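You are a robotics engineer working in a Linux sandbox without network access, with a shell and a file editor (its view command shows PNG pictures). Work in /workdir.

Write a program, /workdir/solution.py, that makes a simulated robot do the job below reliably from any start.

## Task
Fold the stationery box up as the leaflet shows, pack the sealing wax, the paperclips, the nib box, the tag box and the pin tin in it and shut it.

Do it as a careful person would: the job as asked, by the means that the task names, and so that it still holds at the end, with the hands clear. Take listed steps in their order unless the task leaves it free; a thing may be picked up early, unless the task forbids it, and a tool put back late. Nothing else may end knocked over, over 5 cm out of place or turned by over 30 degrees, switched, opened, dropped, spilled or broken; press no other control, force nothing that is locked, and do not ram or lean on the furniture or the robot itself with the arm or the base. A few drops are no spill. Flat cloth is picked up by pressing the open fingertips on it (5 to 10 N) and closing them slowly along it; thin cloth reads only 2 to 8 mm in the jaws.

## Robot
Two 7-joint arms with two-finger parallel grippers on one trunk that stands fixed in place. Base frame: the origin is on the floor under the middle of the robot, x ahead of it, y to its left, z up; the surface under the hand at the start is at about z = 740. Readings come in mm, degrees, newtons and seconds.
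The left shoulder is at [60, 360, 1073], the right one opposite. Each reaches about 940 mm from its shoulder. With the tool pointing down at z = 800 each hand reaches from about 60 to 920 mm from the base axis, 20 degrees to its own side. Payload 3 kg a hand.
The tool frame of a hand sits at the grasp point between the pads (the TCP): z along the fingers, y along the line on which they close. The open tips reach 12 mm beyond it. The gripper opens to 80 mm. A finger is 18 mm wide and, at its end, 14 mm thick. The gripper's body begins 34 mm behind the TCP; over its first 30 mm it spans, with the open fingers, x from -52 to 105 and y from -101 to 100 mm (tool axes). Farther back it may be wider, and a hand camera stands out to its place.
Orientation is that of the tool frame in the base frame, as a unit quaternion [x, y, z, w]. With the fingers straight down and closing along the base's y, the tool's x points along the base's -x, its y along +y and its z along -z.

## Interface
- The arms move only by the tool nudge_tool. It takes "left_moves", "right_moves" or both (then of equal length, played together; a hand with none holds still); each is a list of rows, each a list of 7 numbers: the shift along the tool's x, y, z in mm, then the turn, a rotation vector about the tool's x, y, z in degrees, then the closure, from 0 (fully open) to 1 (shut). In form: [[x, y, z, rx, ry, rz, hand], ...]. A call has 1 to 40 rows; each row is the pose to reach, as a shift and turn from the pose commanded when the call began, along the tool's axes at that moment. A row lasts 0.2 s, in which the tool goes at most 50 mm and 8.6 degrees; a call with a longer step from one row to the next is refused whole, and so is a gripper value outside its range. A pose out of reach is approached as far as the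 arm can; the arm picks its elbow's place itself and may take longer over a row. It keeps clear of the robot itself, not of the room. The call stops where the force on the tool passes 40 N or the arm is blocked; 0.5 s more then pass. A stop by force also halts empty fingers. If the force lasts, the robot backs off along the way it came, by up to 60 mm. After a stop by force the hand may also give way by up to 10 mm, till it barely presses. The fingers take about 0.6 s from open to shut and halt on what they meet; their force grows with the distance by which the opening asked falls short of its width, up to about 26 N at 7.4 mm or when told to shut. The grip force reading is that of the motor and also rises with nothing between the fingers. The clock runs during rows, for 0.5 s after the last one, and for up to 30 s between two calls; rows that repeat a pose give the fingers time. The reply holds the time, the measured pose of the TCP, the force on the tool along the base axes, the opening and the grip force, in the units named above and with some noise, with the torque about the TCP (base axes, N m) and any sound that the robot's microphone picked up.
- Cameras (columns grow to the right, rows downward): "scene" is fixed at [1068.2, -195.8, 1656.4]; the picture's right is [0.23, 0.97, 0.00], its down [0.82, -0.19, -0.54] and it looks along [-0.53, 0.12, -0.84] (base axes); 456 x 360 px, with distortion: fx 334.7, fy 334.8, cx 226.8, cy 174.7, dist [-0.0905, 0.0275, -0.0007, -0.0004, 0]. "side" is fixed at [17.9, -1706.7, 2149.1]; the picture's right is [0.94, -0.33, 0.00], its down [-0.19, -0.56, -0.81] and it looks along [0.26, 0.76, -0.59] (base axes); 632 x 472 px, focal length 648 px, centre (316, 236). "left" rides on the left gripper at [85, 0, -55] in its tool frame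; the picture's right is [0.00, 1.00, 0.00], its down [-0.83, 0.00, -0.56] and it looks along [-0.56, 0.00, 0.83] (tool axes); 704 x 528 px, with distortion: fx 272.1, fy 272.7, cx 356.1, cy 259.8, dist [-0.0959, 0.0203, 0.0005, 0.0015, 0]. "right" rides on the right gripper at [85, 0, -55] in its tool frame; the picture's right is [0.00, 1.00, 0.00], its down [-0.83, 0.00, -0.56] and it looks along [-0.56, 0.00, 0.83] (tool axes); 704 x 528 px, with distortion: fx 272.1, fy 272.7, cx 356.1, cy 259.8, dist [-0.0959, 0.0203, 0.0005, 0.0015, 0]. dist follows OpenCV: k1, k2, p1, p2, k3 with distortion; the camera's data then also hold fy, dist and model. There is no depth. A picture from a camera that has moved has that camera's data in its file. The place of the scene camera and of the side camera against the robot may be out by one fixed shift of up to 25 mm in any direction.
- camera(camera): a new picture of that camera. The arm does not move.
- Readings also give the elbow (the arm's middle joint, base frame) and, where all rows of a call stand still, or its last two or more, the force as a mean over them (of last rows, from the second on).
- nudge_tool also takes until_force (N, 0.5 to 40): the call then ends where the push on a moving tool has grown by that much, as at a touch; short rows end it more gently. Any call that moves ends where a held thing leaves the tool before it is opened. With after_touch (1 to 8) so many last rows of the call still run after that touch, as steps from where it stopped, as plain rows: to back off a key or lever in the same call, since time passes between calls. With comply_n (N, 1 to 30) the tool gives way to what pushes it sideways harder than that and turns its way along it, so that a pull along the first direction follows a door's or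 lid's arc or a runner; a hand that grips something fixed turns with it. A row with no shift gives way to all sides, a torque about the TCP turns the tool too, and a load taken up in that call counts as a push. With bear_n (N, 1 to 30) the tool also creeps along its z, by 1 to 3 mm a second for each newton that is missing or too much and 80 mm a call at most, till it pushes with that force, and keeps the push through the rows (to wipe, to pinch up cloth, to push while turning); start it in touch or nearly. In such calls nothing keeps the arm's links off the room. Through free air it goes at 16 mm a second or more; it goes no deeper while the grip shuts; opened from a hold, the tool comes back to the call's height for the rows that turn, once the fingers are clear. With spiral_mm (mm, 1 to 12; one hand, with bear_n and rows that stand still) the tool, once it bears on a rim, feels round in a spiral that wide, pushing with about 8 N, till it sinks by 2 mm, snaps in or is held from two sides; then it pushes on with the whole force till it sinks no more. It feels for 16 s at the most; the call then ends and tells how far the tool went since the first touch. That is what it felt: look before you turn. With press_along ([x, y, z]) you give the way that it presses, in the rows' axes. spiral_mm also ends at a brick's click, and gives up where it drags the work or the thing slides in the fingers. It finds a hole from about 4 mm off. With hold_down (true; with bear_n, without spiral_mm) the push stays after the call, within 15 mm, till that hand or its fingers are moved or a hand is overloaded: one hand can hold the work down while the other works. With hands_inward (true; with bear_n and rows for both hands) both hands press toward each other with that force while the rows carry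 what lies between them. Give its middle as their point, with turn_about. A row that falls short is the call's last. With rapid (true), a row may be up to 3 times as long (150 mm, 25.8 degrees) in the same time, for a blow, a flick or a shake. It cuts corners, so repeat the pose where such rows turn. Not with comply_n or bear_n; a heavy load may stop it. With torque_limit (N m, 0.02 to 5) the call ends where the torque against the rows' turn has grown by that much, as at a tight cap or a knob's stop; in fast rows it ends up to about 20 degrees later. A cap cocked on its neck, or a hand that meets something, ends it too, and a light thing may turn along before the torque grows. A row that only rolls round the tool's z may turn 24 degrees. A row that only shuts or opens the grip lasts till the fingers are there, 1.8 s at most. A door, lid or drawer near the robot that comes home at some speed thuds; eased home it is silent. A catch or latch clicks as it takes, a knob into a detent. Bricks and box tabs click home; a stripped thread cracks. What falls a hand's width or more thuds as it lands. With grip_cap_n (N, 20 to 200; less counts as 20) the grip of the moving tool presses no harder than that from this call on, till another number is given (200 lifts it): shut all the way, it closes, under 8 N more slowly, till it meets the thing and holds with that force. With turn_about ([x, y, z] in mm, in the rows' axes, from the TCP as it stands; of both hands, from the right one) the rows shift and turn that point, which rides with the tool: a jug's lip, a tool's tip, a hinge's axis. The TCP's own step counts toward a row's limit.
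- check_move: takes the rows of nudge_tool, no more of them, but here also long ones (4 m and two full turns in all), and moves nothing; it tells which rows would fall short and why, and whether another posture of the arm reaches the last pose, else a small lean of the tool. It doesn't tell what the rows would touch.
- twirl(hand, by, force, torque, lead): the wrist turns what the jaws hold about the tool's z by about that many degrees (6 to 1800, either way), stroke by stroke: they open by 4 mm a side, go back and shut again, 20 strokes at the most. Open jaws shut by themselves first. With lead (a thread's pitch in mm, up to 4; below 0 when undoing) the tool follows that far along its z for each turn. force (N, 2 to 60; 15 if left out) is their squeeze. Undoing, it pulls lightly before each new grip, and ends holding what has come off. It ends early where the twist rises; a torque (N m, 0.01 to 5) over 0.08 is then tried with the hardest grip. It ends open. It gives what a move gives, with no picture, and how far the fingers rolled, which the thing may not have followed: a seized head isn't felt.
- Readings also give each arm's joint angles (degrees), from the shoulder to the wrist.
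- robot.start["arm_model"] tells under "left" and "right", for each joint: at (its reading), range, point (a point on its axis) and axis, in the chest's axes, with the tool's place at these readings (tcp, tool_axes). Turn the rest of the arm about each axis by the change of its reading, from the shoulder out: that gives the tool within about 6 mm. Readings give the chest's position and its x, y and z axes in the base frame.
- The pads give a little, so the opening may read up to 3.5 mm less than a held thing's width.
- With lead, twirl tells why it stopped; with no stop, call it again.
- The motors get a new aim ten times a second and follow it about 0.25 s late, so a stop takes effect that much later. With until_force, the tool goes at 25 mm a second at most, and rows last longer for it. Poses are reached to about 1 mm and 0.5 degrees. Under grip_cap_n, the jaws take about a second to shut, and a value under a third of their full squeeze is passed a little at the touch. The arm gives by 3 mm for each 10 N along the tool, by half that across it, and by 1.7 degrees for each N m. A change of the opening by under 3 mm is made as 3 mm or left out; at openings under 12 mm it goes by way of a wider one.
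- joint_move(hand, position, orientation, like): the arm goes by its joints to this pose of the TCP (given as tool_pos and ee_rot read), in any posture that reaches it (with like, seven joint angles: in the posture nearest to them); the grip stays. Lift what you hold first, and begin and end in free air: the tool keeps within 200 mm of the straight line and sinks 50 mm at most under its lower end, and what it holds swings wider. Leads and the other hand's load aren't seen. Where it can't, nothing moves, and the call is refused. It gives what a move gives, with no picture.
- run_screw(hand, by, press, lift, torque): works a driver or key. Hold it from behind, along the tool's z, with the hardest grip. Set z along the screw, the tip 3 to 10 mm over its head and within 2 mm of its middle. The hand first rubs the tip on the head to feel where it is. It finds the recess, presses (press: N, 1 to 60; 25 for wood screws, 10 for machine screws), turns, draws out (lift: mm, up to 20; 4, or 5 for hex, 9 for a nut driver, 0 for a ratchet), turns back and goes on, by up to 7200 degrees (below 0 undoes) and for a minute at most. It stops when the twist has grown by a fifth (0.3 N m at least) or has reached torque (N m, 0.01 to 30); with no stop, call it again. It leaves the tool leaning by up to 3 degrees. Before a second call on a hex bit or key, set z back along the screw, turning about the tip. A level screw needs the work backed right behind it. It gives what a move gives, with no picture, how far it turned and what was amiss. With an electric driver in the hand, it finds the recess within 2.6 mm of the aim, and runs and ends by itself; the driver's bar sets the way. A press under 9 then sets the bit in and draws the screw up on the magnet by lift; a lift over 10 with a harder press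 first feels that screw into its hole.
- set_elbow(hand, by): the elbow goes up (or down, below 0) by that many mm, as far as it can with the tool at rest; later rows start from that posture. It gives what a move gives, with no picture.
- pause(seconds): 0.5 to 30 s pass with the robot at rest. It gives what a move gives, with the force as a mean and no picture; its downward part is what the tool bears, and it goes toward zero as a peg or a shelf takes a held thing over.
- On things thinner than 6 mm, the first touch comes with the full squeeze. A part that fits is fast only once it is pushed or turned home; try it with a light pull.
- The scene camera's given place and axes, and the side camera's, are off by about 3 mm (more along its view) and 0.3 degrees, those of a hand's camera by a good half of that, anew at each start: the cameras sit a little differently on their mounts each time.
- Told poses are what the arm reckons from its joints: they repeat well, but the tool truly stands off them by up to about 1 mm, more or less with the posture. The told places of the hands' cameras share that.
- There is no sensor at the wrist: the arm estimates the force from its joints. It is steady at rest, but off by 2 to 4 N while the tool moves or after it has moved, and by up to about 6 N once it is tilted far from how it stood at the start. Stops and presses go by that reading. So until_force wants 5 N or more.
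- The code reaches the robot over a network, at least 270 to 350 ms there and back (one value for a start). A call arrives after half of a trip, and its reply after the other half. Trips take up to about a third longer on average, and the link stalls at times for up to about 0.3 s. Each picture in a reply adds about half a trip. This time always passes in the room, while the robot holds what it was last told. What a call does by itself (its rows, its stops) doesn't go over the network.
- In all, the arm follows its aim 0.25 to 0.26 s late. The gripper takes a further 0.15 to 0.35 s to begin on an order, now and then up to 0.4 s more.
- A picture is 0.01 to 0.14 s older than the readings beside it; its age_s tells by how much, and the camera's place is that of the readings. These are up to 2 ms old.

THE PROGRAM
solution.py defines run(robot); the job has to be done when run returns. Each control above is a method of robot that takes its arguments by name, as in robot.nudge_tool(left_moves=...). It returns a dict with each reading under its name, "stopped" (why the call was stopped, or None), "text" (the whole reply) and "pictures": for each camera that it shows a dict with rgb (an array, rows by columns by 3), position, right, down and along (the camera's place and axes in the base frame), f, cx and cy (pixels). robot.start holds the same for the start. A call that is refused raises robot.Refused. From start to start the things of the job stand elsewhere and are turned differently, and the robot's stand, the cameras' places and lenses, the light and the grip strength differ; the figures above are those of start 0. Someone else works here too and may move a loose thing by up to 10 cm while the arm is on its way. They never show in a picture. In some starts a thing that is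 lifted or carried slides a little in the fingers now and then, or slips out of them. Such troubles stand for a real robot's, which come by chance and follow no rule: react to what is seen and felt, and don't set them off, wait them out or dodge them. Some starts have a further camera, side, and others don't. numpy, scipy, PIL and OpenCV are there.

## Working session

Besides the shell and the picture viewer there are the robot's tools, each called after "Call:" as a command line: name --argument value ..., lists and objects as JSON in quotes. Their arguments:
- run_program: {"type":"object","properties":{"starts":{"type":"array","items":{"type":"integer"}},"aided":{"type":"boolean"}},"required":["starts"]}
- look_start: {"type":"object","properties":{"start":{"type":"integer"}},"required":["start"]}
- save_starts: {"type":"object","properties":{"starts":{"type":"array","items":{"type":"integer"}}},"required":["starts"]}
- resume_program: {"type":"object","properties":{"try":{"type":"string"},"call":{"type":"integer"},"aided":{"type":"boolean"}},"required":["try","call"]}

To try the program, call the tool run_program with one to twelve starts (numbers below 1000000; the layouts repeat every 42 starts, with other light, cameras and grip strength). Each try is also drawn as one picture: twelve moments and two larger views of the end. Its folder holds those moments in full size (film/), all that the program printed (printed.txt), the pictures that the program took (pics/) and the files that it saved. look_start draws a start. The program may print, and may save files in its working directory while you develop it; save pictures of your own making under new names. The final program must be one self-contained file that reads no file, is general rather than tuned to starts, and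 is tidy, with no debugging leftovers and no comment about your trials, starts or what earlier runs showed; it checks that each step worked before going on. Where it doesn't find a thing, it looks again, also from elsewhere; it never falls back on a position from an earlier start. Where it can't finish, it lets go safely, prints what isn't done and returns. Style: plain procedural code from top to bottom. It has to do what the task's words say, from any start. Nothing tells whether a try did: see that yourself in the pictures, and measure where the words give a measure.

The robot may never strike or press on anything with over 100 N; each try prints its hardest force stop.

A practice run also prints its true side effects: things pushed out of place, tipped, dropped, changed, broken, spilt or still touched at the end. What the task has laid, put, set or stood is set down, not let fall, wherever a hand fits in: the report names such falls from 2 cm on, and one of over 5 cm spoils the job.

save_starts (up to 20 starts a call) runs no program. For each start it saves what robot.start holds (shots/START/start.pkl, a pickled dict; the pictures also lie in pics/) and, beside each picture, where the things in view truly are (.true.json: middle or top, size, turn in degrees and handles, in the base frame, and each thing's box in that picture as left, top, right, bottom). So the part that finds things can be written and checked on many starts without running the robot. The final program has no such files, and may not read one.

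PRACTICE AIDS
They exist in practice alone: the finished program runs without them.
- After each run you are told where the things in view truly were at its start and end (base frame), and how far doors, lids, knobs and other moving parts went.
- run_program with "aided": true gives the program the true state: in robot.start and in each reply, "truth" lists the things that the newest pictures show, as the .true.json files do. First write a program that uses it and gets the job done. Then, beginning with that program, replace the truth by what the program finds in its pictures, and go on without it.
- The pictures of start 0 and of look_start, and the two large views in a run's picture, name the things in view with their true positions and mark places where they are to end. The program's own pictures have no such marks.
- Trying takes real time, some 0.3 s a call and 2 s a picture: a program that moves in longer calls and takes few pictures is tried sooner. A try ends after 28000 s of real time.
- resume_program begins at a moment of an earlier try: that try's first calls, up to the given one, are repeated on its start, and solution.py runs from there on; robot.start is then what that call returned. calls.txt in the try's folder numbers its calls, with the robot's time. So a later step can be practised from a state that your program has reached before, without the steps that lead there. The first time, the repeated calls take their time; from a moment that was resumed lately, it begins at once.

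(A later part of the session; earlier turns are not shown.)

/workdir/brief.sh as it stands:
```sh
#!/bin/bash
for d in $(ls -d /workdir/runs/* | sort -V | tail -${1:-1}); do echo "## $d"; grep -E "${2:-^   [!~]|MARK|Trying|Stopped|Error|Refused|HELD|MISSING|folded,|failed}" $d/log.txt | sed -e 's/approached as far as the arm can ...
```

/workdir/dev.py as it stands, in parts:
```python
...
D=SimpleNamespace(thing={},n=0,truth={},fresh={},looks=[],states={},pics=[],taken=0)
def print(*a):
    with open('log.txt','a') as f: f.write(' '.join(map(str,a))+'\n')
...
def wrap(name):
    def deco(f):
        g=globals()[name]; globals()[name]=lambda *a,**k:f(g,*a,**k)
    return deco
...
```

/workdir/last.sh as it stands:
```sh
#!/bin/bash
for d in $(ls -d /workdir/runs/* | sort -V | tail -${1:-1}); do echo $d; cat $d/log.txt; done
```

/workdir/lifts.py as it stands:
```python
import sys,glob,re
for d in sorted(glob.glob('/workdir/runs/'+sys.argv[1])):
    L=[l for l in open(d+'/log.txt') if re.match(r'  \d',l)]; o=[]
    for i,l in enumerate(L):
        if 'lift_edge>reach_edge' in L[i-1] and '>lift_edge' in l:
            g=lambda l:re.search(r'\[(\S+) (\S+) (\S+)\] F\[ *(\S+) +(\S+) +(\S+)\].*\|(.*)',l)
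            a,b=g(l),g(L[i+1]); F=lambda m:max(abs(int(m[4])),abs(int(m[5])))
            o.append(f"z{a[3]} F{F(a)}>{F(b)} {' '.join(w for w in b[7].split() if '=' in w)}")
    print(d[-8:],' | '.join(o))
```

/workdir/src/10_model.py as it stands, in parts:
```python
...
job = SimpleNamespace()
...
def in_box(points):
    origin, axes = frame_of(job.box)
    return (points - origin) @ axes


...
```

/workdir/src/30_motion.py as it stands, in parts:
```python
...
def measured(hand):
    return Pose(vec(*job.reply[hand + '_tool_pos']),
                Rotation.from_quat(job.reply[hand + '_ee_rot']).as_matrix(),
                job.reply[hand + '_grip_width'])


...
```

Call:
resume_program --try "085_start6" --call 223 --aided true

```text
start 6: the program ran to its end; ended at 555 s after 24 calls; force stops 0; side effects: none; picture: runs/090_start6/film.png
truly, at the start (base frame, mm): stationery box middle [654.0, 146.0, 741.0], turned -159.0 degrees; sealing wax middle [588.0, -294.0, 749.0], turned -66.0 degrees; stationery box inside top [655.0, 144.0, 743.0], turned -159.0 degrees; paperclips middle [820.0, -366.0, 750.0], turned -163.0 degrees; nib box middle [656.0, 498.0, 749.0], turned -22.0 degrees; tag box middle [718.0, 400.0, 749.0], turned 35.0 degrees; pin tin middle [682.0, -270.0, 750.0], turned 119.0 degrees; stationery box inner wall middle [596.0, 295.0, 741.0], turned to 0.0 degrees (shut 90.0, open 0.0); stationery box wall top middle [606.0, 270.0, 741.0], turned to -0.0 degrees (shut 90.0, open 0.0); stationery box front wall middle [616.0, 244.0, 741.0], turned to -0.0 degrees (shut 90.0, open 0.0); stationery box left front ear middle [728.0, 289.0, 741.0], turned to -0.0 degrees (shut 90.0, open 0.0); stationery box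 right front ear middle [503.0, 202.0, 741.0], turned to -0.0 degrees (shut 90.0, open 0.0); stationery box right lid wing middle [626.0, -89.0, 741.0], turned to 0.0 degrees (shut 90.0, open 0.0); stationery box left side middle [766.0, 189.0, 741.0], turned to 0.0 degrees (shut 90.0, open 0.0); stationery box right side middle [541.0, 102.0, 741.0], turned to 0.0 degrees (shut 90.0, open 0.0); stationery box lid flap middle [763.0, -136.0, 741.0], turned to 0.0 degrees (shut 90.0, open 0.0)
truly, at the end (base frame, mm): stationery box middle [634.0, 53.0, 742.0], turned -179.0 degrees; sealing wax middle [585.0, -358.0, 749.0], turned -66.0 degrees; stationery box inside top [634.0, 51.0, 743.0], turned -179.0 degrees; paperclips middle [820.0, -366.0, 750.0], turned -163.0 degrees; nib box middle [656.0, 498.0, 749.0], turned -22.0 degrees; tag box middle [718.0, 400.0, 749.0], turned 35.0 degrees; pin tin middle [705.0, -329.0, 750.0], turned 119.0 degrees; stationery box wall top middle [633.0, 131.0, 790.0], turned to 80.8 degrees (shut 90.0, open 0.0); stationery box right front ear middle [565.0, 130.0, 766.0], turned to 89.6 degrees (shut 90.0, open 0.0); stationery box right lid wing middle [527.0, -158.0, 742.0], turned to 0.0 degrees (shut 90.0, open 0.0); stationery box front wall middle [633.0, 135.0, 766.0], turned to 89.5 degrees (shut 90.0, open 0.0); stationery box inner wall middle [633.0, 128.0, 767.0], turned to 98.3 degrees (shut 90.0, open 0.0); stationery box lid flap middle [639.0, -249.0, 742.0], turned to 0.0 degrees (shut 90.0, open 0.0); stationery box lid middle [637.0, -153.0, 741.0], turned to 0.0 degrees (shut 90.0, open 0.0); stationery box right side middle [537.0, 51.0, 766.0], turned to 88.9 degrees (shut 90.0, open 0.0); stationery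 box left front ear middle [701.0, 132.0, 766.0], turned to 89.6 degrees (shut 90.0, open 0.0)
truly, parts that move: stationery box inner wall turns from 90 (shut) to 0 (open) degrees: 0 at the start, 0 to 108.8 on the way, 98.3 at the end; stationery box wall top turns from 90 (shut) to 0 (open) degrees: -0 at the start, -0.1 to 97.9 on the way, 80.8 at the end; stationery box front wall turns from 90 (shut) to 0 (open) degrees: -0 at the start, -0 to 90.5 on the way, 89.5 at the end; stationery box left front ear turns from 90 (shut) to 0 (open) degrees: -0 at the start, -37.6 to 150.9 on the way, 89.6 at the end; stationery box right front ear turns from 90 (shut) to 0 (open) degrees: -0 at the start, -33.6 to 147.2 on the way, 89.6 at the end; stationery box right lid wing turns from 90 (shut) to 0 (open) degrees: 0 at the start, 0 to 0 on the way, 0 at the end; stationery box left side turns from 90 (shut) to 0 (open) degrees: 0 at the start, 0 to 149.1 on the way, 87.5 at the end; stationery box right side turns from 90 (shut) to 0 (open) degrees: 0 at the start, 0 to 149.3 on the way, 88.9 at the end
```

```bash
cd /workdir; ./last.sh 1 | cut -c1-220 | tail -40
```

```text
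/workdir/runs/090_start6
  224 505s run>begin |l [540.8 226.8 253.2] F[ 0  1 -1] w80 |r [540.3 -230.5 259.3] F[ 1  3 -1] w80 | 633.6 54.4 -179.1 side+=88 fe-=88 fe+=86 front=50 roll=56 inner=38
  225 509s lock_inner_wall>hover |l [0.4 -89.0 114.6] F[ 2 -1  0] w80 |r [-0.4 106.0 87.6] F[0 0 0] w30 | be-=84 be+=88
LOOK 227 633.0 53.3 180.8 ERR -0.6 -1.0 -0.2 0.2s
  228 512s lock_inner_wall>press |r [-0.1 104.0 9.3] F[ 0 -1  0] w30 | 
  229 515s lock_inner_wall>press |r [-0.5 104.2 5.8] F[ 5 -3 14] w30 | 
  230 517s main>lock_inner_wall |l [0.3 -92.1 46.5] F[ 2  0 -1] w80 | 
  231 519s lock_inner_wall>squeeze |l [0.2 -72.7 52.1] F[ 1 -2 -1] w80 | front=54
  232 521s lock_inner_wall>squeeze |l [-0.0 -63.8 57.7] F[ 1 -3  0] w80 | front=67
  233 522s lock_inner_wall>squeeze |l [0.0 -53.7 61.1] F[ 2 -4  0] w80 | fe+=89 front=81
  234 524s lock_inner_wall>squeeze |l [-0.2 -69.0 53.2] F[-1 -3  0] w46 | 
  235 527s lock_inner_wall>squeeze |l [0.2 -68.3 42.2] F[ 2 -2  0] w41 | front=84 roll=70 inner=45
  236 528s lock_inner_wall>squeeze |l [-0.1 -68.9 32.0] F[2 1 1] w38 | front=87 roll=76 inner=54
  237 530s lock_inner_wall>squeeze |l [0.6 -71.5 18.7] F[3 2 0] w33 | roll=88 inner=61
  238 532s lock_inner_wall>squeeze |l [0.3 -73.0 16.4] F[ 1 -2 -1] w23 | front=89 roll=92 inner=68
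  239 534s lock_inner_wall>squeeze |l [0.4 -74.0 17.1] F[3 2 1] w19 | roll=85 inner=79
  240 538s lock_inner_wall>squeeze |l [-0.0 -77.2 17.4] F[1 0 2] w11 | roll=71 inner=109
  241 543s lock_inner_wall>squeeze |l [-0.3 -78.3 17.2] F[ 0 -6  3] w10 | fe-=90 front=90 roll=81 inner=99
   ! 241 ['heard: click, click']
  242 546s lock_inner_wall>set_width |l [-0.1 -78.0 17.1] F[ 0 -1  0] w28 g0 | 
  243 551s look_from_home>go_home |l [89.6 -178.1 252.9] F[ 2  1 -1] w80 |r [96.4 282.1 253.5] F[ 1 -2 -1] w80 | 634.3 52.7 -179.0
  244 552s look_from_home>go_home |l [89.6 -178.1 252.9] F[ 2  1 -1] w80 |r [96.4 281.9 253.4] F[ 1 -2 -1] w80 | 
  245 554s look_from_home>go_home | 
LOOK 247 633.9 53.6 180.8 front=90 roll=80 inner=99 ERR -0.4 0.8 -0.2 front=0 roll=-1 inner=1 0.7s
MARK 247 554s main [8 7 0] [11  5  0]
```

```bash
cd /workdir && cat > m_drop.py <<'E'
import random
D.drop=None; D.dropped=set()
@wrap('poses_along')
def _(g,hand,path,step):
    p=g(hand,path,step)
    if D.drop and step==36 and hand==D.drop[0]:
        near=[k for k,q in enumerate(p) if abs(in_box(q.position)[0])<130 and -120<in_box(q.position)[1]<250]
        k=max(near[int(D.drop[1]*len(near))]-2,0); w=measured(hand).width+10
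        print('   ~ DROP at',in_box(p[min(k+2,len(p)-1)].position))
        p=p[:k]+[q._replace(width=w) for q in p[k:]+p[-1:]*3]+p[-1:]*8
    return p
@wrap('pack')
def _(g,hand,name,*a):
    D.drop=None
    if name not in D.dropped:
        D.dropped.add(name); r=random.Random(int(job.box['x']*1000)+len(D.dropped))
        if r.random()<.8: D.drop=hand,r.random()*.95
    try: return g(hand,name,*a)
    finally: D.drop=None
E
./build.py main=m_drop.py
```

```text
(no output)
```

Call:
run_program --starts '[2,6,38,22]' --aided true

```text
start 2: the program ran to its end; ended at 749 s after 333 calls; force stops 1, the hardest at 40 N; side effects: none; picture: runs/091_start2/film.png
truly, at the start (base frame, mm): stationery box middle [592.0, 225.0, 741.0], turned 150.0 degrees; sealing wax middle [477.0, -208.0, 749.0], turned -53.0 degrees; stationery box inside top [592.0, 223.0, 743.0], turned 150.0 degrees; paperclips middle [641.0, -162.0, 750.0], turned 13.0 degrees; nib box middle [470.0, 564.0, 749.0], turned 7.0 degrees; tag box middle [613.0, 489.0, 749.0], turned -143.0 degrees; pin tin middle [534.0, -334.0, 750.0], turned -13.0 degrees; stationery box right front ear middle [542.0, 378.0, 741.0], turned to -0.0 degrees (shut 90.0, open 0.0); stationery box inner wall middle [672.0, 363.0, 741.0], turned to 0.0 degrees (shut 90.0, open 0.0); stationery box right side middle [488.0, 285.0, 741.0], turned to 0.0 degrees (shut 90.0, open 0.0); stationery box wall top middle [659.0, 340.0, 741.0], turned to -0.0 degrees (shut 90.0, open 0.0); stationery box front wall middle [645.0, 317.0, 741.0], turned to -0.0 degrees (shut 90.0, open 0.0); stationery box lid flap middle [441.0, -37.0, 741.0], turned to 0.0 degrees (shut 90.0, open 0.0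); stationery box lid middle [489.0, 46.0, 741.0], turned to 0.0 degrees (shut 90.0, open 0.0); stationery box right lid wing middle [392.0, 99.0, 741.0], turned to 0.0 degrees (shut 90.0, open 0.0); stationery box right back ear middle [435.0, 194.0, 741.0], turned to 0.0 degrees (shut 90.0, open 0.0)
truly, at the end (base frame, mm): stationery box middle [560.0, 65.0, 742.0], turned 180.0 degrees; sealing wax middle [440.0, -380.0, 749.0], turned -53.0 degrees; stationery box inside top [560.0, 64.0, 743.0], turned 180.0 degrees; paperclips middle [709.0, -271.0, 750.0], turned 13.0 degrees; nib box middle [470.0, 564.0, 749.0], turned 7.0 degrees; tag box middle [613.0, 489.0, 749.0], turned -143.0 degrees; pin tin middle [534.0, -334.0, 750.0], turned -13.0 degrees; stationery box inner wall middle [561.0, 152.0, 791.0], turned to 63.0 degrees (shut 90.0, open 0.0); stationery box wall top middle [561.0, 176.0, 783.0], turned to 53.6 degrees (shut 90.0, open 0.0); stationery box lid flap middle [558.0, -221.0, 761.0], turned to 79.3 degrees (shut 90.0, open 0.0); stationery box front wall middle [561.0, 162.0, 760.0], turned to 51.8 degrees (shut 90.0, open 0.0); stationery box right front ear middle [492.0, 146.0, 767.0], turned to 86.1 degrees (shut 90.0, open 0.0); stationery box left front ear middle [629.0, 145.0, 767.0], turned to 86.8 degrees (shut 90.0, open 0.0); stationery box right lid wing middle [468.0, -144.0, 760.0], turned to 93.7 degrees (shut 90.0, open 0.0); stationery box lid middle [559.0, -141.0, 741.0], turned to 0.0 degrees (shut 90.0, open 0.0); stationery box left lid wing middle [649.0, -145.0, 760.0], turned to 95.6 degrees (shut 90.0, open 0.0)
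truly, parts that move: stationery box right front ear turns from 90 (shut) to 0 (open) degrees: -0 at the start, -25.8 to 147.2 on the way, 86.1 at the end; stationery box inner wall turns from 90 (shut) to 0 (open) degrees: 0 at the start, -0.2 to 109.8 on the way, 63 at the end; stationery box right side turns from 90 (shut) to 0 (open) degrees: 0 at the start, 0 to 147 on the way, 86.7 at the end; stationery box wall top turns from 90 (shut) to 0 (open) degrees: -0 at the start, -0.1 to 98.4 on the way, 53.6 at the end; stationery box front wall turns from 90 (shut) to 0 (open) degrees: -0 at the start, -0 to 90.5 on the way, 51.8 at the end; stationery box lid flap turns from 90 (shut) to 0 (open) degrees: 0 at the start, 0 to 135.7 on the way, 79.3 at the end; stationery box lid turns from 90 (shut) to 0 (open) degrees: 0 at the start, 0 to 1 on the way, 0 at the end; stationery box right lid wing turns from 90 (shut) to 0 (open) degrees: 0 at the start, 0 to 159.2 on the way, 93.7 at the end

start 6: the program ran to its end; ended at 957 s after 406 calls; force stops 0; side effects: vr order pins was dropped, not set down; pin tin was let fall 15 cm into its place; picture: runs/091_start6/film.png
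truly, at the start (base frame, mm): stationery box middle [654.0, 146.0, 741.0], turned -159.0 degrees; sealing wax middle [588.0, -294.0, 749.0], turned -66.0 degrees; stationery box inside top [655.0, 144.0, 743.0], turned -159.0 degrees; paperclips middle [820.0, -366.0, 750.0], turned -163.0 degrees; nib box middle [656.0, 498.0, 749.0], turned -22.0 degrees; tag box middle [718.0, 400.0, 749.0], turned 35.0 degrees; pin tin middle [682.0, -270.0, 750.0], turned 119.0 degrees; stationery box inner wall middle [596.0, 295.0, 741.0], turned to 0.0 degrees (shut 90.0, open 0.0); stationery box wall top middle [606.0, 270.0, 741.0], turned to -0.0 degrees (shut 90.0, open 0.0); stationery box front wall middle [616.0, 244.0, 741.0], turned to -0.0 degrees (shut 90.0, open 0.0); stationery box left front ear middle [728.0, 289.0, 741.0], turned to -0.0 degrees (shut 90.0, open 0.0); stationery box right front ear middle [503.0, 202.0, 741.0], turned to -0.0 degrees (shut 90.0, open 0.0); stationery box right lid wing middle [626.0, -89.0, 741.0], turned to 0.0 degrees (shut 90.0, open 0.0); stationery box left side middle [766.0, 189.0, 741.0], turned to 0.0 degrees (shut 90.0, open 0.0); stationery box right side middle [541.0, 102.0, 741.0], turned to 0.0 degrees (shut 90.0, open 0.0); stationery box lid flap middle [763.0, -136.0, 741.0], turned to 0.0 degrees (shut 90.0, open 0.0)
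truly, at the end (base frame, mm): stationery box middle [629.0, 65.0, 741.0], turned 179.0 degrees; sealing wax middle [585.0, -359.0, 749.0], turned -67.0 degrees; stationery box inside top [629.0, 64.0, 743.0], turned 179.0 degrees; paperclips middle [820.0, -366.0, 750.0], turned -163.0 degrees; nib box middle [656.0, 498.0, 749.0], turned -22.0 degrees; tag box middle [678.0, 39.0, 752.0], turned -90.0 degrees; pin tin middle [606.0, -24.0, 763.0], turned -38.0 degrees; stationery box lid flap middle [626.0, -159.0, 888.0], turned to 80.6 degrees (shut 90.0, open 0.0); stationery box right lid wing middle [534.0, -101.0, 837.0], turned to 89.8 degrees (shut 90.0, open 0.0); stationery box lid middle [626.0, -112.0, 821.0], turned to 5.8 degrees (shut 90.0, open 0.0); stationery box wall top middle [630.0, 144.0, 790.0], turned to 80.0 degrees (shut 90.0, open 0.0); stationery box right front ear middle [563.0, 145.0, 766.0], turned to 89.6 degrees (shut 90.0, open 0.0); stationery box front wall middle [631.0, 147.0, 766.0], turned to 89.5 degrees (shut 90.0, open 0.0); stationery box inner wall middle [630.0, 140.0, 767.0], turned to 99.0 degrees (shut 90.0, open 0.0); stationery box left lid wing middle [717.0, -104.0, 836.0], turned to 95.1 degrees (shut 90.0, open 0.0); stationery box right side middle [533.0, 67.0, 766.0], turned to 90.0 degrees (shut 90.0, open 0.0)
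truly, parts that move: stationery box inner wall turns from 90 (shut) to 0 (open) degrees: 0 at the start, -0.2 to 111.8 on the way, 99 at the end; stationery box wall top turns from 90 (shut) to 0 (open) degrees: -0 at the start, -0.1 to 98.1 on the way, 80 at the end; stationery box front wall turns from 90 (shut) to 0 (open) degrees: -0 at the start, -0 to 90.6 on the way, 89.5 at the end; stationery box left front ear turns from 90 (shut) to 0 (open) degrees: -0 at the start, -40.1 to 148.7 on the way, 89.6 at the end; stationery box right front ear turns from 90 (shut) to 0 (open) degrees: -0 at the start, -28.1 to 146.9 on the way, 89.6 at the end; stationery box right lid wing turns from 90 (shut) to 0 (open) degrees: 0 at the start, 0 to 159.4 on the way, 89.8 at the end; stationery box left side turns from 90 (shut) to 0 (open) degrees: 0 at the start, 0 to 150.1 on the way, 88.9 at the end; stationery box right side turns from 90 (shut) to 0 (open) degrees: 0 at the start, 0 to 148.3 on the way, 90 at the end

start 38: the program ran to its end; ended at 1256 s after 600 calls; force stops 0; side effects: vr order pins was dropped, not set down; pin tin was let fall 9 cm into its place; picture: runs/091_start38/film.png
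truly, at the start (base frame, mm): stationery box middle [559.0, 320.0, 741.0], turned 170.0 degrees; sealing wax middle [617.0, -61.0, 749.0], turned 21.0 degrees; stationery box inside top [558.0, 319.0, 743.0], turned 170.0 degrees; paperclips middle [460.0, -64.0, 750.0], turned -83.0 degrees; nib box middle [658.0, 584.0, 749.0], turned -90.0 degrees; tag box middle [456.0, 565.0, 749.0], turned -29.0 degrees; pin tin middle [483.0, -297.0, 750.0], turned -143.0 degrees; stationery box lid flap middle [505.0, 23.0, 741.0], turned to 0.0 degrees (shut 90.0, open 0.0); stationery box right side middle [440.0, 342.0, 741.0], turned to 0.0 degrees (shut 90.0, open 0.0); stationery box lid middle [522.0, 117.0, 741.0], turned to 0.0 degrees (shut 90.0, open 0.0); stationery box right back ear middle [421.0, 238.0, 741.0], turned to 0.0 degrees (shut 90.0, open 0.0); stationery box left lid wing middle [630.0, 94.0, 741.0], turned to 0.0 degrees (shut 90.0, open 0.0); stationery box right front ear middle [459.0, 447.0, 741.0], turned to -0.0 degrees (shut 90.0, open 0.0); stationery box right lid wing middle [413.0, 134.0, 741.0], turned to 0.0 degrees (shut 90.0, open 0.0); stationery box back wall middle [540.0, 216.0, 741.0], turned to -0.0 degrees (shut 90.0, open 0.0); stationery box front wall middle [578.0, 424.0, 741.0], turned to -0.0 degrees (shut 90.0, open 0.0)
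truly, at the end (base frame, mm): stationery box middle [563.0, 75.0, 741.0], turned 180.0 degrees; sealing wax middle [757.0, -209.0, 749.0], turned 22.0 degrees; stationery box inside top [563.0, 73.0, 743.0], turned 180.0 degrees; paperclips middle [575.0, -345.0, 750.0], turned -82.0 degrees; nib box middle [658.0, 584.0, 749.0], turned -90.0 degrees; tag box middle [606.0, 46.0, 752.0], turned -89.0 degrees; pin tin middle [636.0, 68.0, 764.0], turned -125.0 degrees; stationery box lid flap middle [562.0, -147.0, 891.0], turned to 77.8 degrees (shut 90.0, open 0.0); stationery box lid middle [562.0, -101.0, 823.0], turned to 5.4 degrees (shut 90.0, open 0.0); stationery box right lid wing middle [470.0, -90.0, 838.0], turned to 89.4 degrees (shut 90.0, open 0.0); stationery box wall top middle [564.0, 153.0, 790.0], turned to 79.7 degrees (shut 90.0, open 0.0); stationery box left lid wing middle [653.0, -92.0, 838.0], turned to 94.0 degrees (shut 90.0, open 0.0); stationery box front wall middle [564.0, 157.0, 766.0], turned to 89.5 degrees (shut 90.0, open 0.0); stationery box inner wall middle [564.0, 150.0, 767.0], turned to 99.3 degrees (shut 90.0, open 0.0); stationery box right front ear middle [496.0, 154.0, 766.0], turned to 89.6 degrees (shut 90.0, open 0.0); stationery box left front ear middle [631.0, 153.0, 766.0], turned to 89.8 degrees (shut 90.0, open 0.0)
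truly, parts that move: stationery box lid flap turns from 90 (shut) to 0 (open) degrees: 0 at the start, 0 to 133.5 on the way, 77.8 at the end; stationery box right side turns from 90 (shut) to 0 (open) degrees: 0 at the start, 0 to 147.4 on the way, 89.9 at the end; stationery box lid turns from 90 (shut) to 0 (open) degrees: 0 at the start, -0.1 to 19.8 on the way, 5.4 at the end; stationery box right back ear turns from 90 (shut) to 0 (open) degrees: 0 at the start, -30.9 to 145.5 on the way, 85.6 at the end; stationery box left lid wing turns from 90 (shut) to 0 (open) degrees: 0 at the start, 0 to 159.9 on the way, 94 at the end; stationery box right front ear turns from 90 (shut) to 0 (open) degrees: -0 at the start, -26 to 146.3 on the way, 89.6 at the end; stationery box right lid wing turns from 90 (shut) to 0 (open) degrees: 0 at the start, 0 to 157.6 on the way, 89.4 at the end; stationery box back wall turns from 90 (shut) to 0 (open) degrees: -0 at the start, -0.2 to 38.7 on the way, 37.3 at the end

start 22: the program ran to its end; ended at 573 s after 269 calls; force stops 0; side effects: none; picture: runs/091_start22/film.png
truly, at the start (base frame, mm): stationery box middle [700.0, -35.0, 741.0], turned -12.0 degrees; sealing wax middle [564.0, -255.0, 749.0], turned 148.0 degrees; stationery box inside top [700.0, -33.0, 743.0], turned -12.0 degrees; paperclips middle [721.0, -416.0, 750.0], turned -105.0 degrees; nib box middle [564.0, 213.0, 749.0], turned -131.0 degrees; tag box middle [637.0, 330.0, 749.0], turned -32.0 degrees; pin tin middle [539.0, -340.0, 750.0], turned -161.0 degrees; stationery box inner wall middle [666.0, -191.0, 741.0], turned to 0.0 degrees (shut 90.0, open 0.0); stationery box left lid wing middle [636.0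, 193.0, 741.0], turned to 0.0 degrees (shut 90.0, open 0.0); stationery box wall top middle [672.0, -165.0, 741.0], turned to -0.0 degrees (shut 90.0, open 0.0); stationery box left back ear middle [604.0, 93.0, 741.0], turned to 0.0 degrees (shut 90.0, open 0.0); stationery box front wall middle [678.0, -138.0, 741.0], turned to -0.0 degrees (shut 90.0, open 0.0); stationery box left front ear middle [559.0, -114.0, 741.0], turned to -0.0 degrees (shut 90.0, open 0.0); stationery box lid middle [743.0, 167.0, 741.0], turned to 0.0 degrees (shut 90.0, open 0.0); stationery box right front ear middle [795.0, -165.0, 741.0], turned to -0.0 degrees (shut 90.0, open 0.0); stationery box lid flap middle [764.0, 261.0, 741.0], turned to 0.0 degrees (shut 90.0, open 0.0)
truly, at the end (base frame, mm): stationery box middle [642.0, -76.0, 742.0], turned -4.0 degrees; sealing wax middle [565.0, -441.0, 749.0], turned 148.0 degrees; stationery box inside top [642.0, -74.0, 743.0], turned -4.0 degrees; paperclips middle [721.0, -416.0, 750.0], turned -105.0 degrees; nib box middle [740.0, 344.0, 749.0], turned -131.0 degrees; tag box middle [635.0, 350.0, 749.0], turned -32.0 degrees; pin tin middle [520.0, -325.0, 750.0], turned -162.0 degrees; stationery box left front ear middle [531.0, -174.0, 765.0], turned to -13.0 degrees (shut 90.0, open 0.0); stationery box left lid wing middle [547.0, 141.0, 742.0], turned to 0.0 degrees (shut 90.0, open 0.0); stationery box inner wall middle [630.0, -235.0, 742.0], turned to -0.0 degrees (shut 90.0, open 0.0); stationery box wall top middle [632.0, -208.0, 742.0], turned to -0.0 degrees (shut 90.0, open 0.0); stationery box front wall middle [634.0, -181.0, 742.0], turned to 0.0 degrees (shut 90.0, open 0.0); stationery box left side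 middle [545.0, -68.0, 766.0], turned to 88.3 degrees (shut 90.0, open 0.0); stationery box lid flap middle [664.0, 226.0, 742.0], turned to 0.0 degrees (shut 90.0, open 0.0); stationery box lid middle [657.0, 130.0, 741.0], turned to 0.0 degrees (shut 90.0, open 0.0); stationery box left back ear middle [545.0, 36.0, 765.0], turned to -16.5 degrees (shut 90.0, open 0.0)
truly, parts that move: stationery box inner wall turns from 90 (shut) to 0 (open) degrees: 0 at the start, 0 to 0 on the way, -0 at the end; stationery box left lid wing turns from 90 (shut) to 0 (open) degrees: 0 at the start, 0 to 0 on the way, 0 at the end; stationery box wall top turns from 90 (shut) to 0 (open) degrees: -0 at the start, -0 to -0 on the way, -0 at the end; stationery box left back ear turns from 90 (shut) to 0 (open) degrees: 0 at the start, -33 to 0 on the way, -16.5 at the end; stationery box front wall turns from 90 (shut) to 0 (open) degrees: -0 at the start, -0 to -0 on the way, 0 at the end; stationery box left front ear turns from 90 (shut) to 0 (open) degrees: -0 at the start, -27.6 to -0 on the way, -13 at the end; stationery box lid turns from 90 (shut) to 0 (open) degrees: 0 at the start, 0 to 0 on the way, 0 at the end; stationery box right front ear turns from 90 (shut) to 0 (open) degrees: -0 at the start, -37.3 to -0 on the way, -16.6 at the end
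```

```bash
cd /workdir; python3 lifts.py '091*'; ./brief.sh 4 '^   [!~]|^DO|^SEEN|Trying|Stopped|Error|MISSING|failed|folded,'
```

```text
1_start2 z6.1 F12>9 side-=36 | z5.6 F13>1  | z4.2 F14>6 roll=47 inner=14 | z6.2 F15>10 wing-=37 | z5.6 F11>5 wing+=26 | z4.1 F15>13 flap=35
_start22 z4.8 F11>7 side+=34 | z6.1 F10>7 side-=30 | z7.1 F1>2  | z5.3 F9>2  | z7.5 F3>3  | z6.0 F2>2 
_start38 z6.6 F10>7 side-=37 | z5.3 F9>9 side+=32 | z4.7 F14>2  | z3.8 F14>6 roll=46 inner=15 | z6.5 F15>10 wing-=38 | z5.3 F9>5 wing+=27 | z3.6 F16>12 flap=35
1_start6 z6.1 F10>7 side-=35 | z5.8 F11>7 side+=33 | z6.4 F1>1  | z4.0 F13>5 roll=46 inner=15 | z5.8 F14>9 wing-=35 | z6.8 F12>7 wing+=28 | z4.1 F14>12 flap=35
## /workdir/runs/091_start2
DO 10 put_aside right sealing wax [-116.3 433.6 9.0]
SEEN 27 sealing wax [-170.5 600.9 9.0] yaw157 tilt0 err[-0.9 0.2 0.0 0.0] 0.6s
DO 27 put_aside right paperclips [-235.3 311.3 10.0]
SEEN 44 paperclips [-348.8 370.5 10.0] yaw43 tilt0 err[-0.1 1.0 0.0 0.0] 0.6s
   ! 229 ['stopped in row 18 (right hand): the force on the tool passed its limit at 40 N (the readings are from after the stop)
Trying again: stopped in row 18 (right hand): the force on the tool passed its limit at 40 N (the readings are from after the stop)
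Trying again: the box has moved.
Trying again: the box has moved.
Trying again: the box has moved.
Trying again: the box has moved.
Stopped, because the flap panel does not stay folded. Not done: folding the box, packing it, shutting it.

## /workdir/runs/091_start6
DO 10 put_aside right sealing wax [220.7 386.7 9.0]
SEEN 27 sealing wax [246.7 446.1 9.0] yaw92 tilt0 err[-1.0 0.8 0.0 0.0] 0.7s
DO 27 put_aside right pin tin [124.9 397.5 10.0]
THINGS 44 sealing wax MISSING; pin tin [124.0 461.7 10.0] yaw150 tilt0 err[-0.9 0.2 0.0 0.0] 0.2s
SEEN 44 pin tin [124.0 461.7 10.0] yaw150 tilt0 err[-0.9 0.2 0.0 0.0] 1.0s
   ! 225 ['heard: click, click']
DO 324 pack left tag box [-88.5 -333.2 9.0]
   ~ DROP at [-45.0 -40.6 85.2]
Trying again: a thing has slipped from the fingers.
SEEN 339 tag box [-54.1 -99.0 29.9] yaw102 tilt35 err[5.3 -7.2 -4.1 -18.9] 0.7s
DO 339 put_aside left tag box [-54.1 -99.0 29.9]
   ! 349 ["stopped in row 10 (left hand): the force on the tool changed by as much as was asked
   ! 350 ["stopped in row 5 (left hand): the force on the tool changed by as much as was asked
SEEN 356 tag box [-103.1 -245.9 9.0] yaw86 tilt0 err[0.5 1.6 0.0 0.0] 0.8s
DO 356 pack left tag box [-103.1 -245.9 9.0]
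SEEN 374 tag box [-46.2 27.0 11.8] yaw90 tilt0 err[0.8 1.7 -0.2 0.0] 0.7s
DO 374 pack right pin tin [-59.9 397.7 10.0]
   ~ DROP at [-43.0 40.4 136.9]
   ~ 383 tag box free [678.0 39.0 12.0 0.0] was [682.0 40.0 12.0 0.0]
   ! 383 ['heard: thud']
Trying again: a thing has slipped from the fingers.
SEEN 389 pin tin MISSING 0.0s
THINGS 393 pin tin MISSING 0.2s
THINGS 402 pin tin MISSING 0.0s
Stopped, because the pin tin cannot be found. Not done: packing it, shutting it.

## /workdir/runs/091_start22
DO 10 put_aside left tag box [-139.2 344.2 9.0]
SEEN 27 tag box [-145.2 362.9 9.0] yaw160 tilt0 err[0.0 0.8 0.0 0.0] 0.6s
DO 27 put_aside right sealing wax [-86.9 -243.8 9.0]
SEEN 44 sealing wax [-46.0 -424.5 9.0] yaw160 tilt0 err[-0.3 1.3 0.0 0.0] 0.7s
DO 44 put_aside left nib box [-186.4 213.6 9.0]
SEEN 61 nib box [-41.7 379.1 9.0] yaw61 tilt0 err[-0.4 0.6 0.0 0.0] 0.6s
DO 112 put_aside right pin tin [-70.2 -277.0 10.0]
SEEN 129 pin tin [-90.4 -262.9 10.0] yaw17 tilt0 err[-1.6 0.7 0.0 0.0] 1.3s
Stopped, because the side panel does not stay folded. Not done: folding the box, packing it, shutting it.

## /workdir/runs/091_start38
DO 10 put_aside right pin tin [-36.3 621.4 10.0]
SEEN 27 pin tin [-46.3 663.6 10.0] yaw17 tilt0 err[0.0 -1.2 0.0 0.0] 1.2s
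DO 27 put_aside right paperclips [27.2 396.3 10.0]
SEEN 44 paperclips [-135.8 652.3 10.0] yaw108 tilt0 err[0.1 -1.0 0.0 0.0] 0.6s
DO 44 put_aside right sealing wax [-124.8 365.1 9.0]
SEEN 61 sealing wax [-289.3 486.1 9.0] yaw31 tilt0 err[-1.2 -0.8 0.0 0.0] 0.7s
   ! 253 ['stopped in row 1 (left hand): the held thing left the tool
   ! 261 ['heard: click, click']
DO 360 pack left tag box [102.1 -489.0 9.0]
   ~ DROP at [-45.0 -110.2 86.5]
Trying again: a thing has slipped from the fingers.
SEEN 374 tag box [-43.4 -148.4 9.0] yaw90 tilt0 err[-1.2 -0.2 0.0 0.0] 0.8s
DO 374 pack left tag box [-43.4 -148.4 9.0]
SEEN 392 tag box [-45.4 30.0 11.8] yaw91 tilt0 err[-0.8 -0.4 -0.2 0.0] 0.7s
DO 392 pack right pin tin [58.1 417.2 10.0]
   ~ DROP at [-43.0 -26.2 92.2]
   ! 401 ['heard: thud']
Trying again: a thing has slipped from the fingers.
SEEN 407 pin tin [-48.7 26.7 12.8] yaw12 tilt0 err[2.5 -5.7 -18.2 0.0] 1.1s
DO 407 shove left pin tin [-48.7 26.7 12.8]
   ! 410 ["stopped in row 6 (left hand): the force on the tool changed by as much as was asked
   ! 411 ["stopped in row 4 (left hand): the force on the tool changed by as much as was asked
   ~ 412 tag box free [599.0 45.0 16.0 15.0] was [595.0 45.0 12.0 0.0]
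   ~ 412 pin tin free [624.0 54.0 29.0 16.0] was [596.0 53.0 31.0 0.0]
   ~ 413 tag box free [596.0 45.0 12.0 0.0] was [599.0 45.0 16.0 15.0]
   ~ 413 pin tin free [626.0 54.0 24.0 49.0] was [624.0 54.0 29.0 16.0]
SEEN 417 pin tin [-69.7 20.7 12.8] yaw0 tilt0 err[-6.2 0.2 -11.2 -49.0] 0.9s
DO 417 shove left pin tin [-69.7 20.7 12.8]
   ! 420 ["stopped in row 5 (left hand): the force on the tool changed by as much as was asked
   ! 421 ["stopped in row 5 (left hand): the force on the tool changed by as much as was asked
   ~ 422 tag box free [606.0 46.0 12.0 0.0] was [596.0 45.0 12.0 0.0]
   ~ 422 pin tin free [638.0 69.0 25.0 54.0] was [626.0 54.0 24.0 49.0]
   ~ 423 pin tin free [636.0 68.0 24.0 47.0] was [638.0 69.0 25.0 54.0]
SEEN 427 pin tin [-69.4 7.5 12.8] yaw19 tilt0 err[-4.6 -1.8 -11.2 -47.0] 1.0s
DO 427 pack left pin tin [-69.4 7.5 12.8]
Trying again: the pin tin has moved.
SEEN 436 pin tin [-70.0 7.6 12.8] yaw16 tilt0 err[-4.0 -1.8 -11.2 -47.0] 1.1s
DO 436 pack left pin tin [-70.0 7.6 12.8]
Trying again: the pin tin has moved.
SEEN 445 pin tin [-69.9 7.8 12.8] yaw0 tilt0 err[-4.1 -1.9 -11.2 -47.0] 1.1s
DO 445 pack left pin tin [-69.9 7.8 12.8]
Trying again: the pin tin has moved.
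SEEN 454 pin tin [-70.2 7.3 12.8] yaw0 tilt0 err[-3.9 -1.4 -11.2 -47.0] 1.1s
DO 454 pack left pin tin [-70.2 7.3 12.8]
Trying again: the pin tin has moved.
SEEN 463 pin tin [-69.1 7.6 12.8] yaw7 tilt0 err[-5.0 -1.6 -11.2 -47.0] 1.2s
DO 463 pack left pin tin [-69.1 7.6 12.8]
Trying again: the pin tin has moved.
SEEN 472 pin tin [-69.4 7.4 12.8] yaw0 tilt0 err[-4.7 -1.5 -11.2 -47.0] 1.0s
DO 472 pack left pin tin [-69.4 7.4 12.8]
Trying again: the pin tin has moved.
SEEN 481 pin tin [-69.4 7.9 12.8] yaw14 tilt0 err[-4.7 -2.1 -11.2 -47.0] 1.0s
DO 481 pack left pin tin [-69.4 7.9 12.8]
Trying again: the pin tin has moved.
SEEN 490 pin tin [-66.9 10.0 26.9] yaw23 tilt63 err[-7.1 -4.0 2.9 16.3] 1.1s
DO 490 put_aside left pin tin [-66.9 10.0 26.9]
Trying again: the pin tin has moved.
SEEN 499 pin tin [-69.5 7.5 12.8] yaw0 tilt0 err[-4.3 -1.9 -11.2 -47.0] 1.0s
DO 499 pack left pin tin [-69.5 7.5 12.8]
Trying again: the pin tin has moved.
SEEN 508 pin tin [-69.3 7.3 12.8] yaw14 tilt0 err[-4.7 -1.5 -11.2 -47.0] 0.9s
DO 508 pack left pin tin [-69.3 7.3 12.8]
Trying again: the pin tin has moved.
SEEN 517 pin tin [-66.9 9.8 27.0] yaw7 tilt64 err[-7.3 -3.8 3.0 16.5] 1.0s
DO 517 put_aside left pin tin [-66.9 9.8 27.0]
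Trying again: the pin tin has moved.
SEEN 526 pin tin [-69.4 7.5 12.8] yaw166 tilt0 err[-4.6 -1.4 -11.2 -47.0] 1.1s
DO 526 pack left pin tin [-69.4 7.5 12.8]
Trying again: the pin tin has moved.
SEEN 535 pin tin [-69.5 7.4 12.8] yaw18 tilt0 err[-4.4 -1.6 -11.2 -47.0] 1.0s
DO 535 pack left pin tin [-69.5 7.4 12.8]
Trying again: the pin tin has moved.
SEEN 544 pin tin [-69.8 8.1 12.8] yaw14 tilt0 err[-4.3 -2.2 -11.2 -47.0] 1.1s
DO 544 pack left pin tin [-69.8 8.1 12.8]
Trying again: the pin tin has moved.
SEEN 553 pin tin [-69.1 7.4 12.8] yaw0 tilt0 err[-5.0 -1.6 -11.2 -47.0] 1.0s
DO 553 pack left pin tin [-69.1 7.4 12.8]
Trying again: the pin tin has moved.
SEEN 562 pin tin [-69.9 8.2 12.8] yaw0 tilt0 err[-4.1 -2.3 -11.2 -47.0] 1.1s
DO 562 pack left pin tin [-69.9 8.2 12.8]
Trying again: the pin tin has moved.
SEEN 571 pin tin [-70.2 7.7 12.8] yaw14 tilt0 err[-3.8 -1.9 -11.2 -47.0] 1.1s
DO 571 pack left pin tin [-70.2 7.7 12.8]
Trying again: the pin tin has moved.
SEEN 580 pin tin [-69.7 7.5 12.8] yaw166 tilt0 err[-4.3 -1.7 -11.2 -47.0] 1.3s
DO 580 pack left pin tin [-69.7 7.5 12.8]
Trying again: the pin tin has moved.
SEEN 589 pin tin [-69.4 7.5 12.8] yaw7 tilt0 err[-4.7 -1.5 -11.2 -47.0] 1.0s
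DO 589 pack left pin tin [-69.4 7.5 12.8]
Trying again: the pin tin has moved.
SEEN 598 pin tin [-69.5 7.5 12.8] yaw28 tilt0 err[-4.7 -1.9 -11.2 -47.0] 1.0s
Stopped, because the pin tin is not in its place in the box. Not done: packing it, shutting it.
```

```bash
cd /workdir; awk '/^  21[0-9] /{p=1} p{print} /^MARK 23[0-9]/{exit}' runs/091_start2/log.txt | cut -c1-200; grep LOOK runs/091_start2/log.txt | tail -22
```

```text
  210 483s look_from_home>go_home |l [16.8 -160.7 252.3] F[ 0  2 -2] w80 |r [8.5 300.1 252.4] F[-1 -1 -1] w80 | fe+=86
  211 484s look_from_home>go_home |l [16.8 -160.6 252.3] F[ 0  2 -2] w80 |r [8.5 300.0 252.4] F[-2 -1 -1] w80 | 
LOOK 213 553.4 69.1 -181.0 front=50 roll=54 inner=17 ERR -0.4 -0.2 0.0 front=-1 roll=-1 inner=2 0.7s
MARK 213 484s fold [-6 21  2] [ 4 10  1]
  214 490s lock_inner_wall>hover |l [0.8 -139.0 113.5] F[-2  2  0] w59 |r [0.7 104.8 88.5] F[-1 -1  0] w30 | 
LOOK 216 553.2 69.4 -180.9 ERR -0.4 0.4 0.2 0.2s
  217 494s lock_inner_wall>press |r [0.1 105.3 8.9] F[-1  0 -1] w30 | 
  218 496s lock_inner_wall>press |r [-0.2 105.1 5.7] F[ 3  4 16] w30 | 
  219 498s fold>lock_inner_wall |l [-0.0 -138.7 86.2] F[-2  1 -2] w59 | 
  220 500s lock_inner_wall>squeeze |l [-0.2 -116.7 75.1] F[-2 -2 -1] w59 | front=57 roll=68 inner=16
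  221 502s lock_inner_wall>squeeze |l [-0.4 -96.8 67.7] F[-1 -1 -1] w59 | front=72 roll=71
  222 505s lock_inner_wall>squeeze |l [-0.6 -76.5 52.6] F[-2  0  1] w59 | fe-=89 fe+=92 front=86 roll=77 inner=18
  223 506s lock_inner_wall>squeeze |l [-0.0 -71.7 41.6] F[-3  2  1] w55 | fe-=92 front=89 roll=88 inner=21
  224 508s lock_inner_wall>squeeze |l [-0.0 -69.7 31.0] F[-1  2  4] w45 | fe-=90 fe+=90 roll=97 inner=30
  225 510s lock_inner_wall>squeeze |l [-0.5 -70.1 20.4] F[-1  4  3] w33 | inner=47
  226 511s lock_inner_wall>squeeze |l [-0.7 -73.1 17.6] F[ 0 -1  4] w23 | inner=60
  227 515s lock_inner_wall>squeeze |l [-0.9 -73.7 17.6] F[-2  3  2] w21 | roll=92 inner=69
  228 518s lock_inner_wall>squeeze |l [-0.8 -76.9 18.5] F[-1  2  5] w13 | roll=72 inner=101
  229 524s lock_inner_wall>squeeze |l [-0.9 -78.9 17.7] F[-1  1 -1] w10 | front=90 roll=70 inner=110
   ! 229 ['stopped in row 18 (right hand): the force on the tool passed its limit at 40 N (the readings are from after the stop); the commanded pose is now the measured one']
  230 525s squeeze>wait |l [-0.9 -79.1 17.7] F[-1  1  0] w10 |r [-0.6 104.3 5.7] F[-1  0  2] w30 | 
  231 528s lock_inner_wall>set_width |l [-1.2 -79.5 17.1] F[-1  2  0] w80 g0 | 
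  232 529s fold>lock_inner_wall |l [0.1 -68.8 29.4] F[-1  0 -2] w80 | inner=108
Trying again: stopped in row 18 (right hand): the force on the tool passed its limit at 40 N (the readings are from after the stop); the commanded pose is now the measured one.
  233 534s look_from_home>go_home |l [15.4 -159.1 253.2] F[-1  1 -1] w80 |r [7.7 299.5 253.0] F[-1 -2 -1] w80 | side+=88
  234 535s look_from_home>go_home |l [15.4 -159.1 253.3] F[-1  1 -1] w80 |r [7.8 299.3 252.9] F[-1 -1 -2] w80 | 
LOOK 236 553.8 69.6 -180.7 front=89 roll=80 inner=99 ERR -0.5 0.4 -0.2 front=-0 roll=10 inner=-9 0.7s
MARK 236 535s fold [-1 17  1] [ 2 13  1]
LOOK 187 552.5 69.2 -181.0 ERR 0.1 -0.4 -0.0 0.2s
LOOK 204 555.0 68.9 -180.9 roll=21 ERR 0.6 0.5 0.0 roll=1 0.6s
LOOK 213 553.4 69.1 -181.0 front=50 roll=54 inner=17 ERR -0.4 -0.2 0.0 front=-1 roll=-1 inner=2 0.7s
LOOK 216 553.2 69.4 -180.9 ERR -0.4 0.4 0.2 0.2s
LOOK 236 553.8 69.6 -180.7 front=89 roll=80 inner=99 ERR -0.5 0.4 -0.2 front=-0 roll=10 inner=-9 0.7s
LOOK 239 555.6 69.2 -180.8 ERR 1.4 0.1 -0.2 0.2s
LOOK 249 557.4 68.1 -181.6 wing-=15 ERR -0.3 2.0 0.2 wing-=1 0.5s
LOOK 259 556.9 67.0 -181.7 wing-=96 ERR -0.2 -0.3 0.3 wing-=0 0.4s
LOOK 262 557.8 66.5 -181.9 ERR 0.5 -0.4 -0.1 0.2s
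LOOK 271 560.6 64.9 -181.0 wing+=11 ERR 0.0 -0.4 -0.1 wing+=4 0.6s
LOOK 281 558.9 65.2 -180.5 wing+=91 ERR -0.4 -0.1 0.5 wing+=-3 0.5s
LOOK 284 560.5 65.6 -180.7 ERR 0.9 0.3 -0.4 0.2s
LOOK 293 561.3 66.0 -180.5 flap=14 ERR 1.5 0.6 -0.3 flap=1 0.4s
LOOK 303 558.5 88.8 -180.3 flap=40 ERR -1.5 23.6 -0.3 flap=-39 0.5s
LOOK 306 560.8 64.9 -180.5 ERR 1.0 -0.4 -0.3 0.3s
LOOK 310 558.5 88.9 -180.3 flap=38 ERR -1.5 23.7 -0.3 flap=-41 0.5s
LOOK 313 561.0 65.0 -180.5 ERR 1.1 -0.4 -0.3 0.2s
LOOK 317 558.6 88.6 -180.3 flap=38 ERR -1.4 23.4 -0.3 flap=-41 0.5s
LOOK 320 560.7 65.4 -180.4 ERR 0.9 -0.0 -0.2 0.2s
LOOK 324 558.6 88.9 -180.3 flap=38 ERR -1.4 23.7 -0.3 flap=-41 0.5s
LOOK 327 561.0 65.0 -180.5 ERR 1.1 -0.4 -0.3 0.2s
LOOK 331 558.8 88.8 -180.3 flap=38 ERR -1.2 23.6 -0.3 flap=-41 0.5s
```

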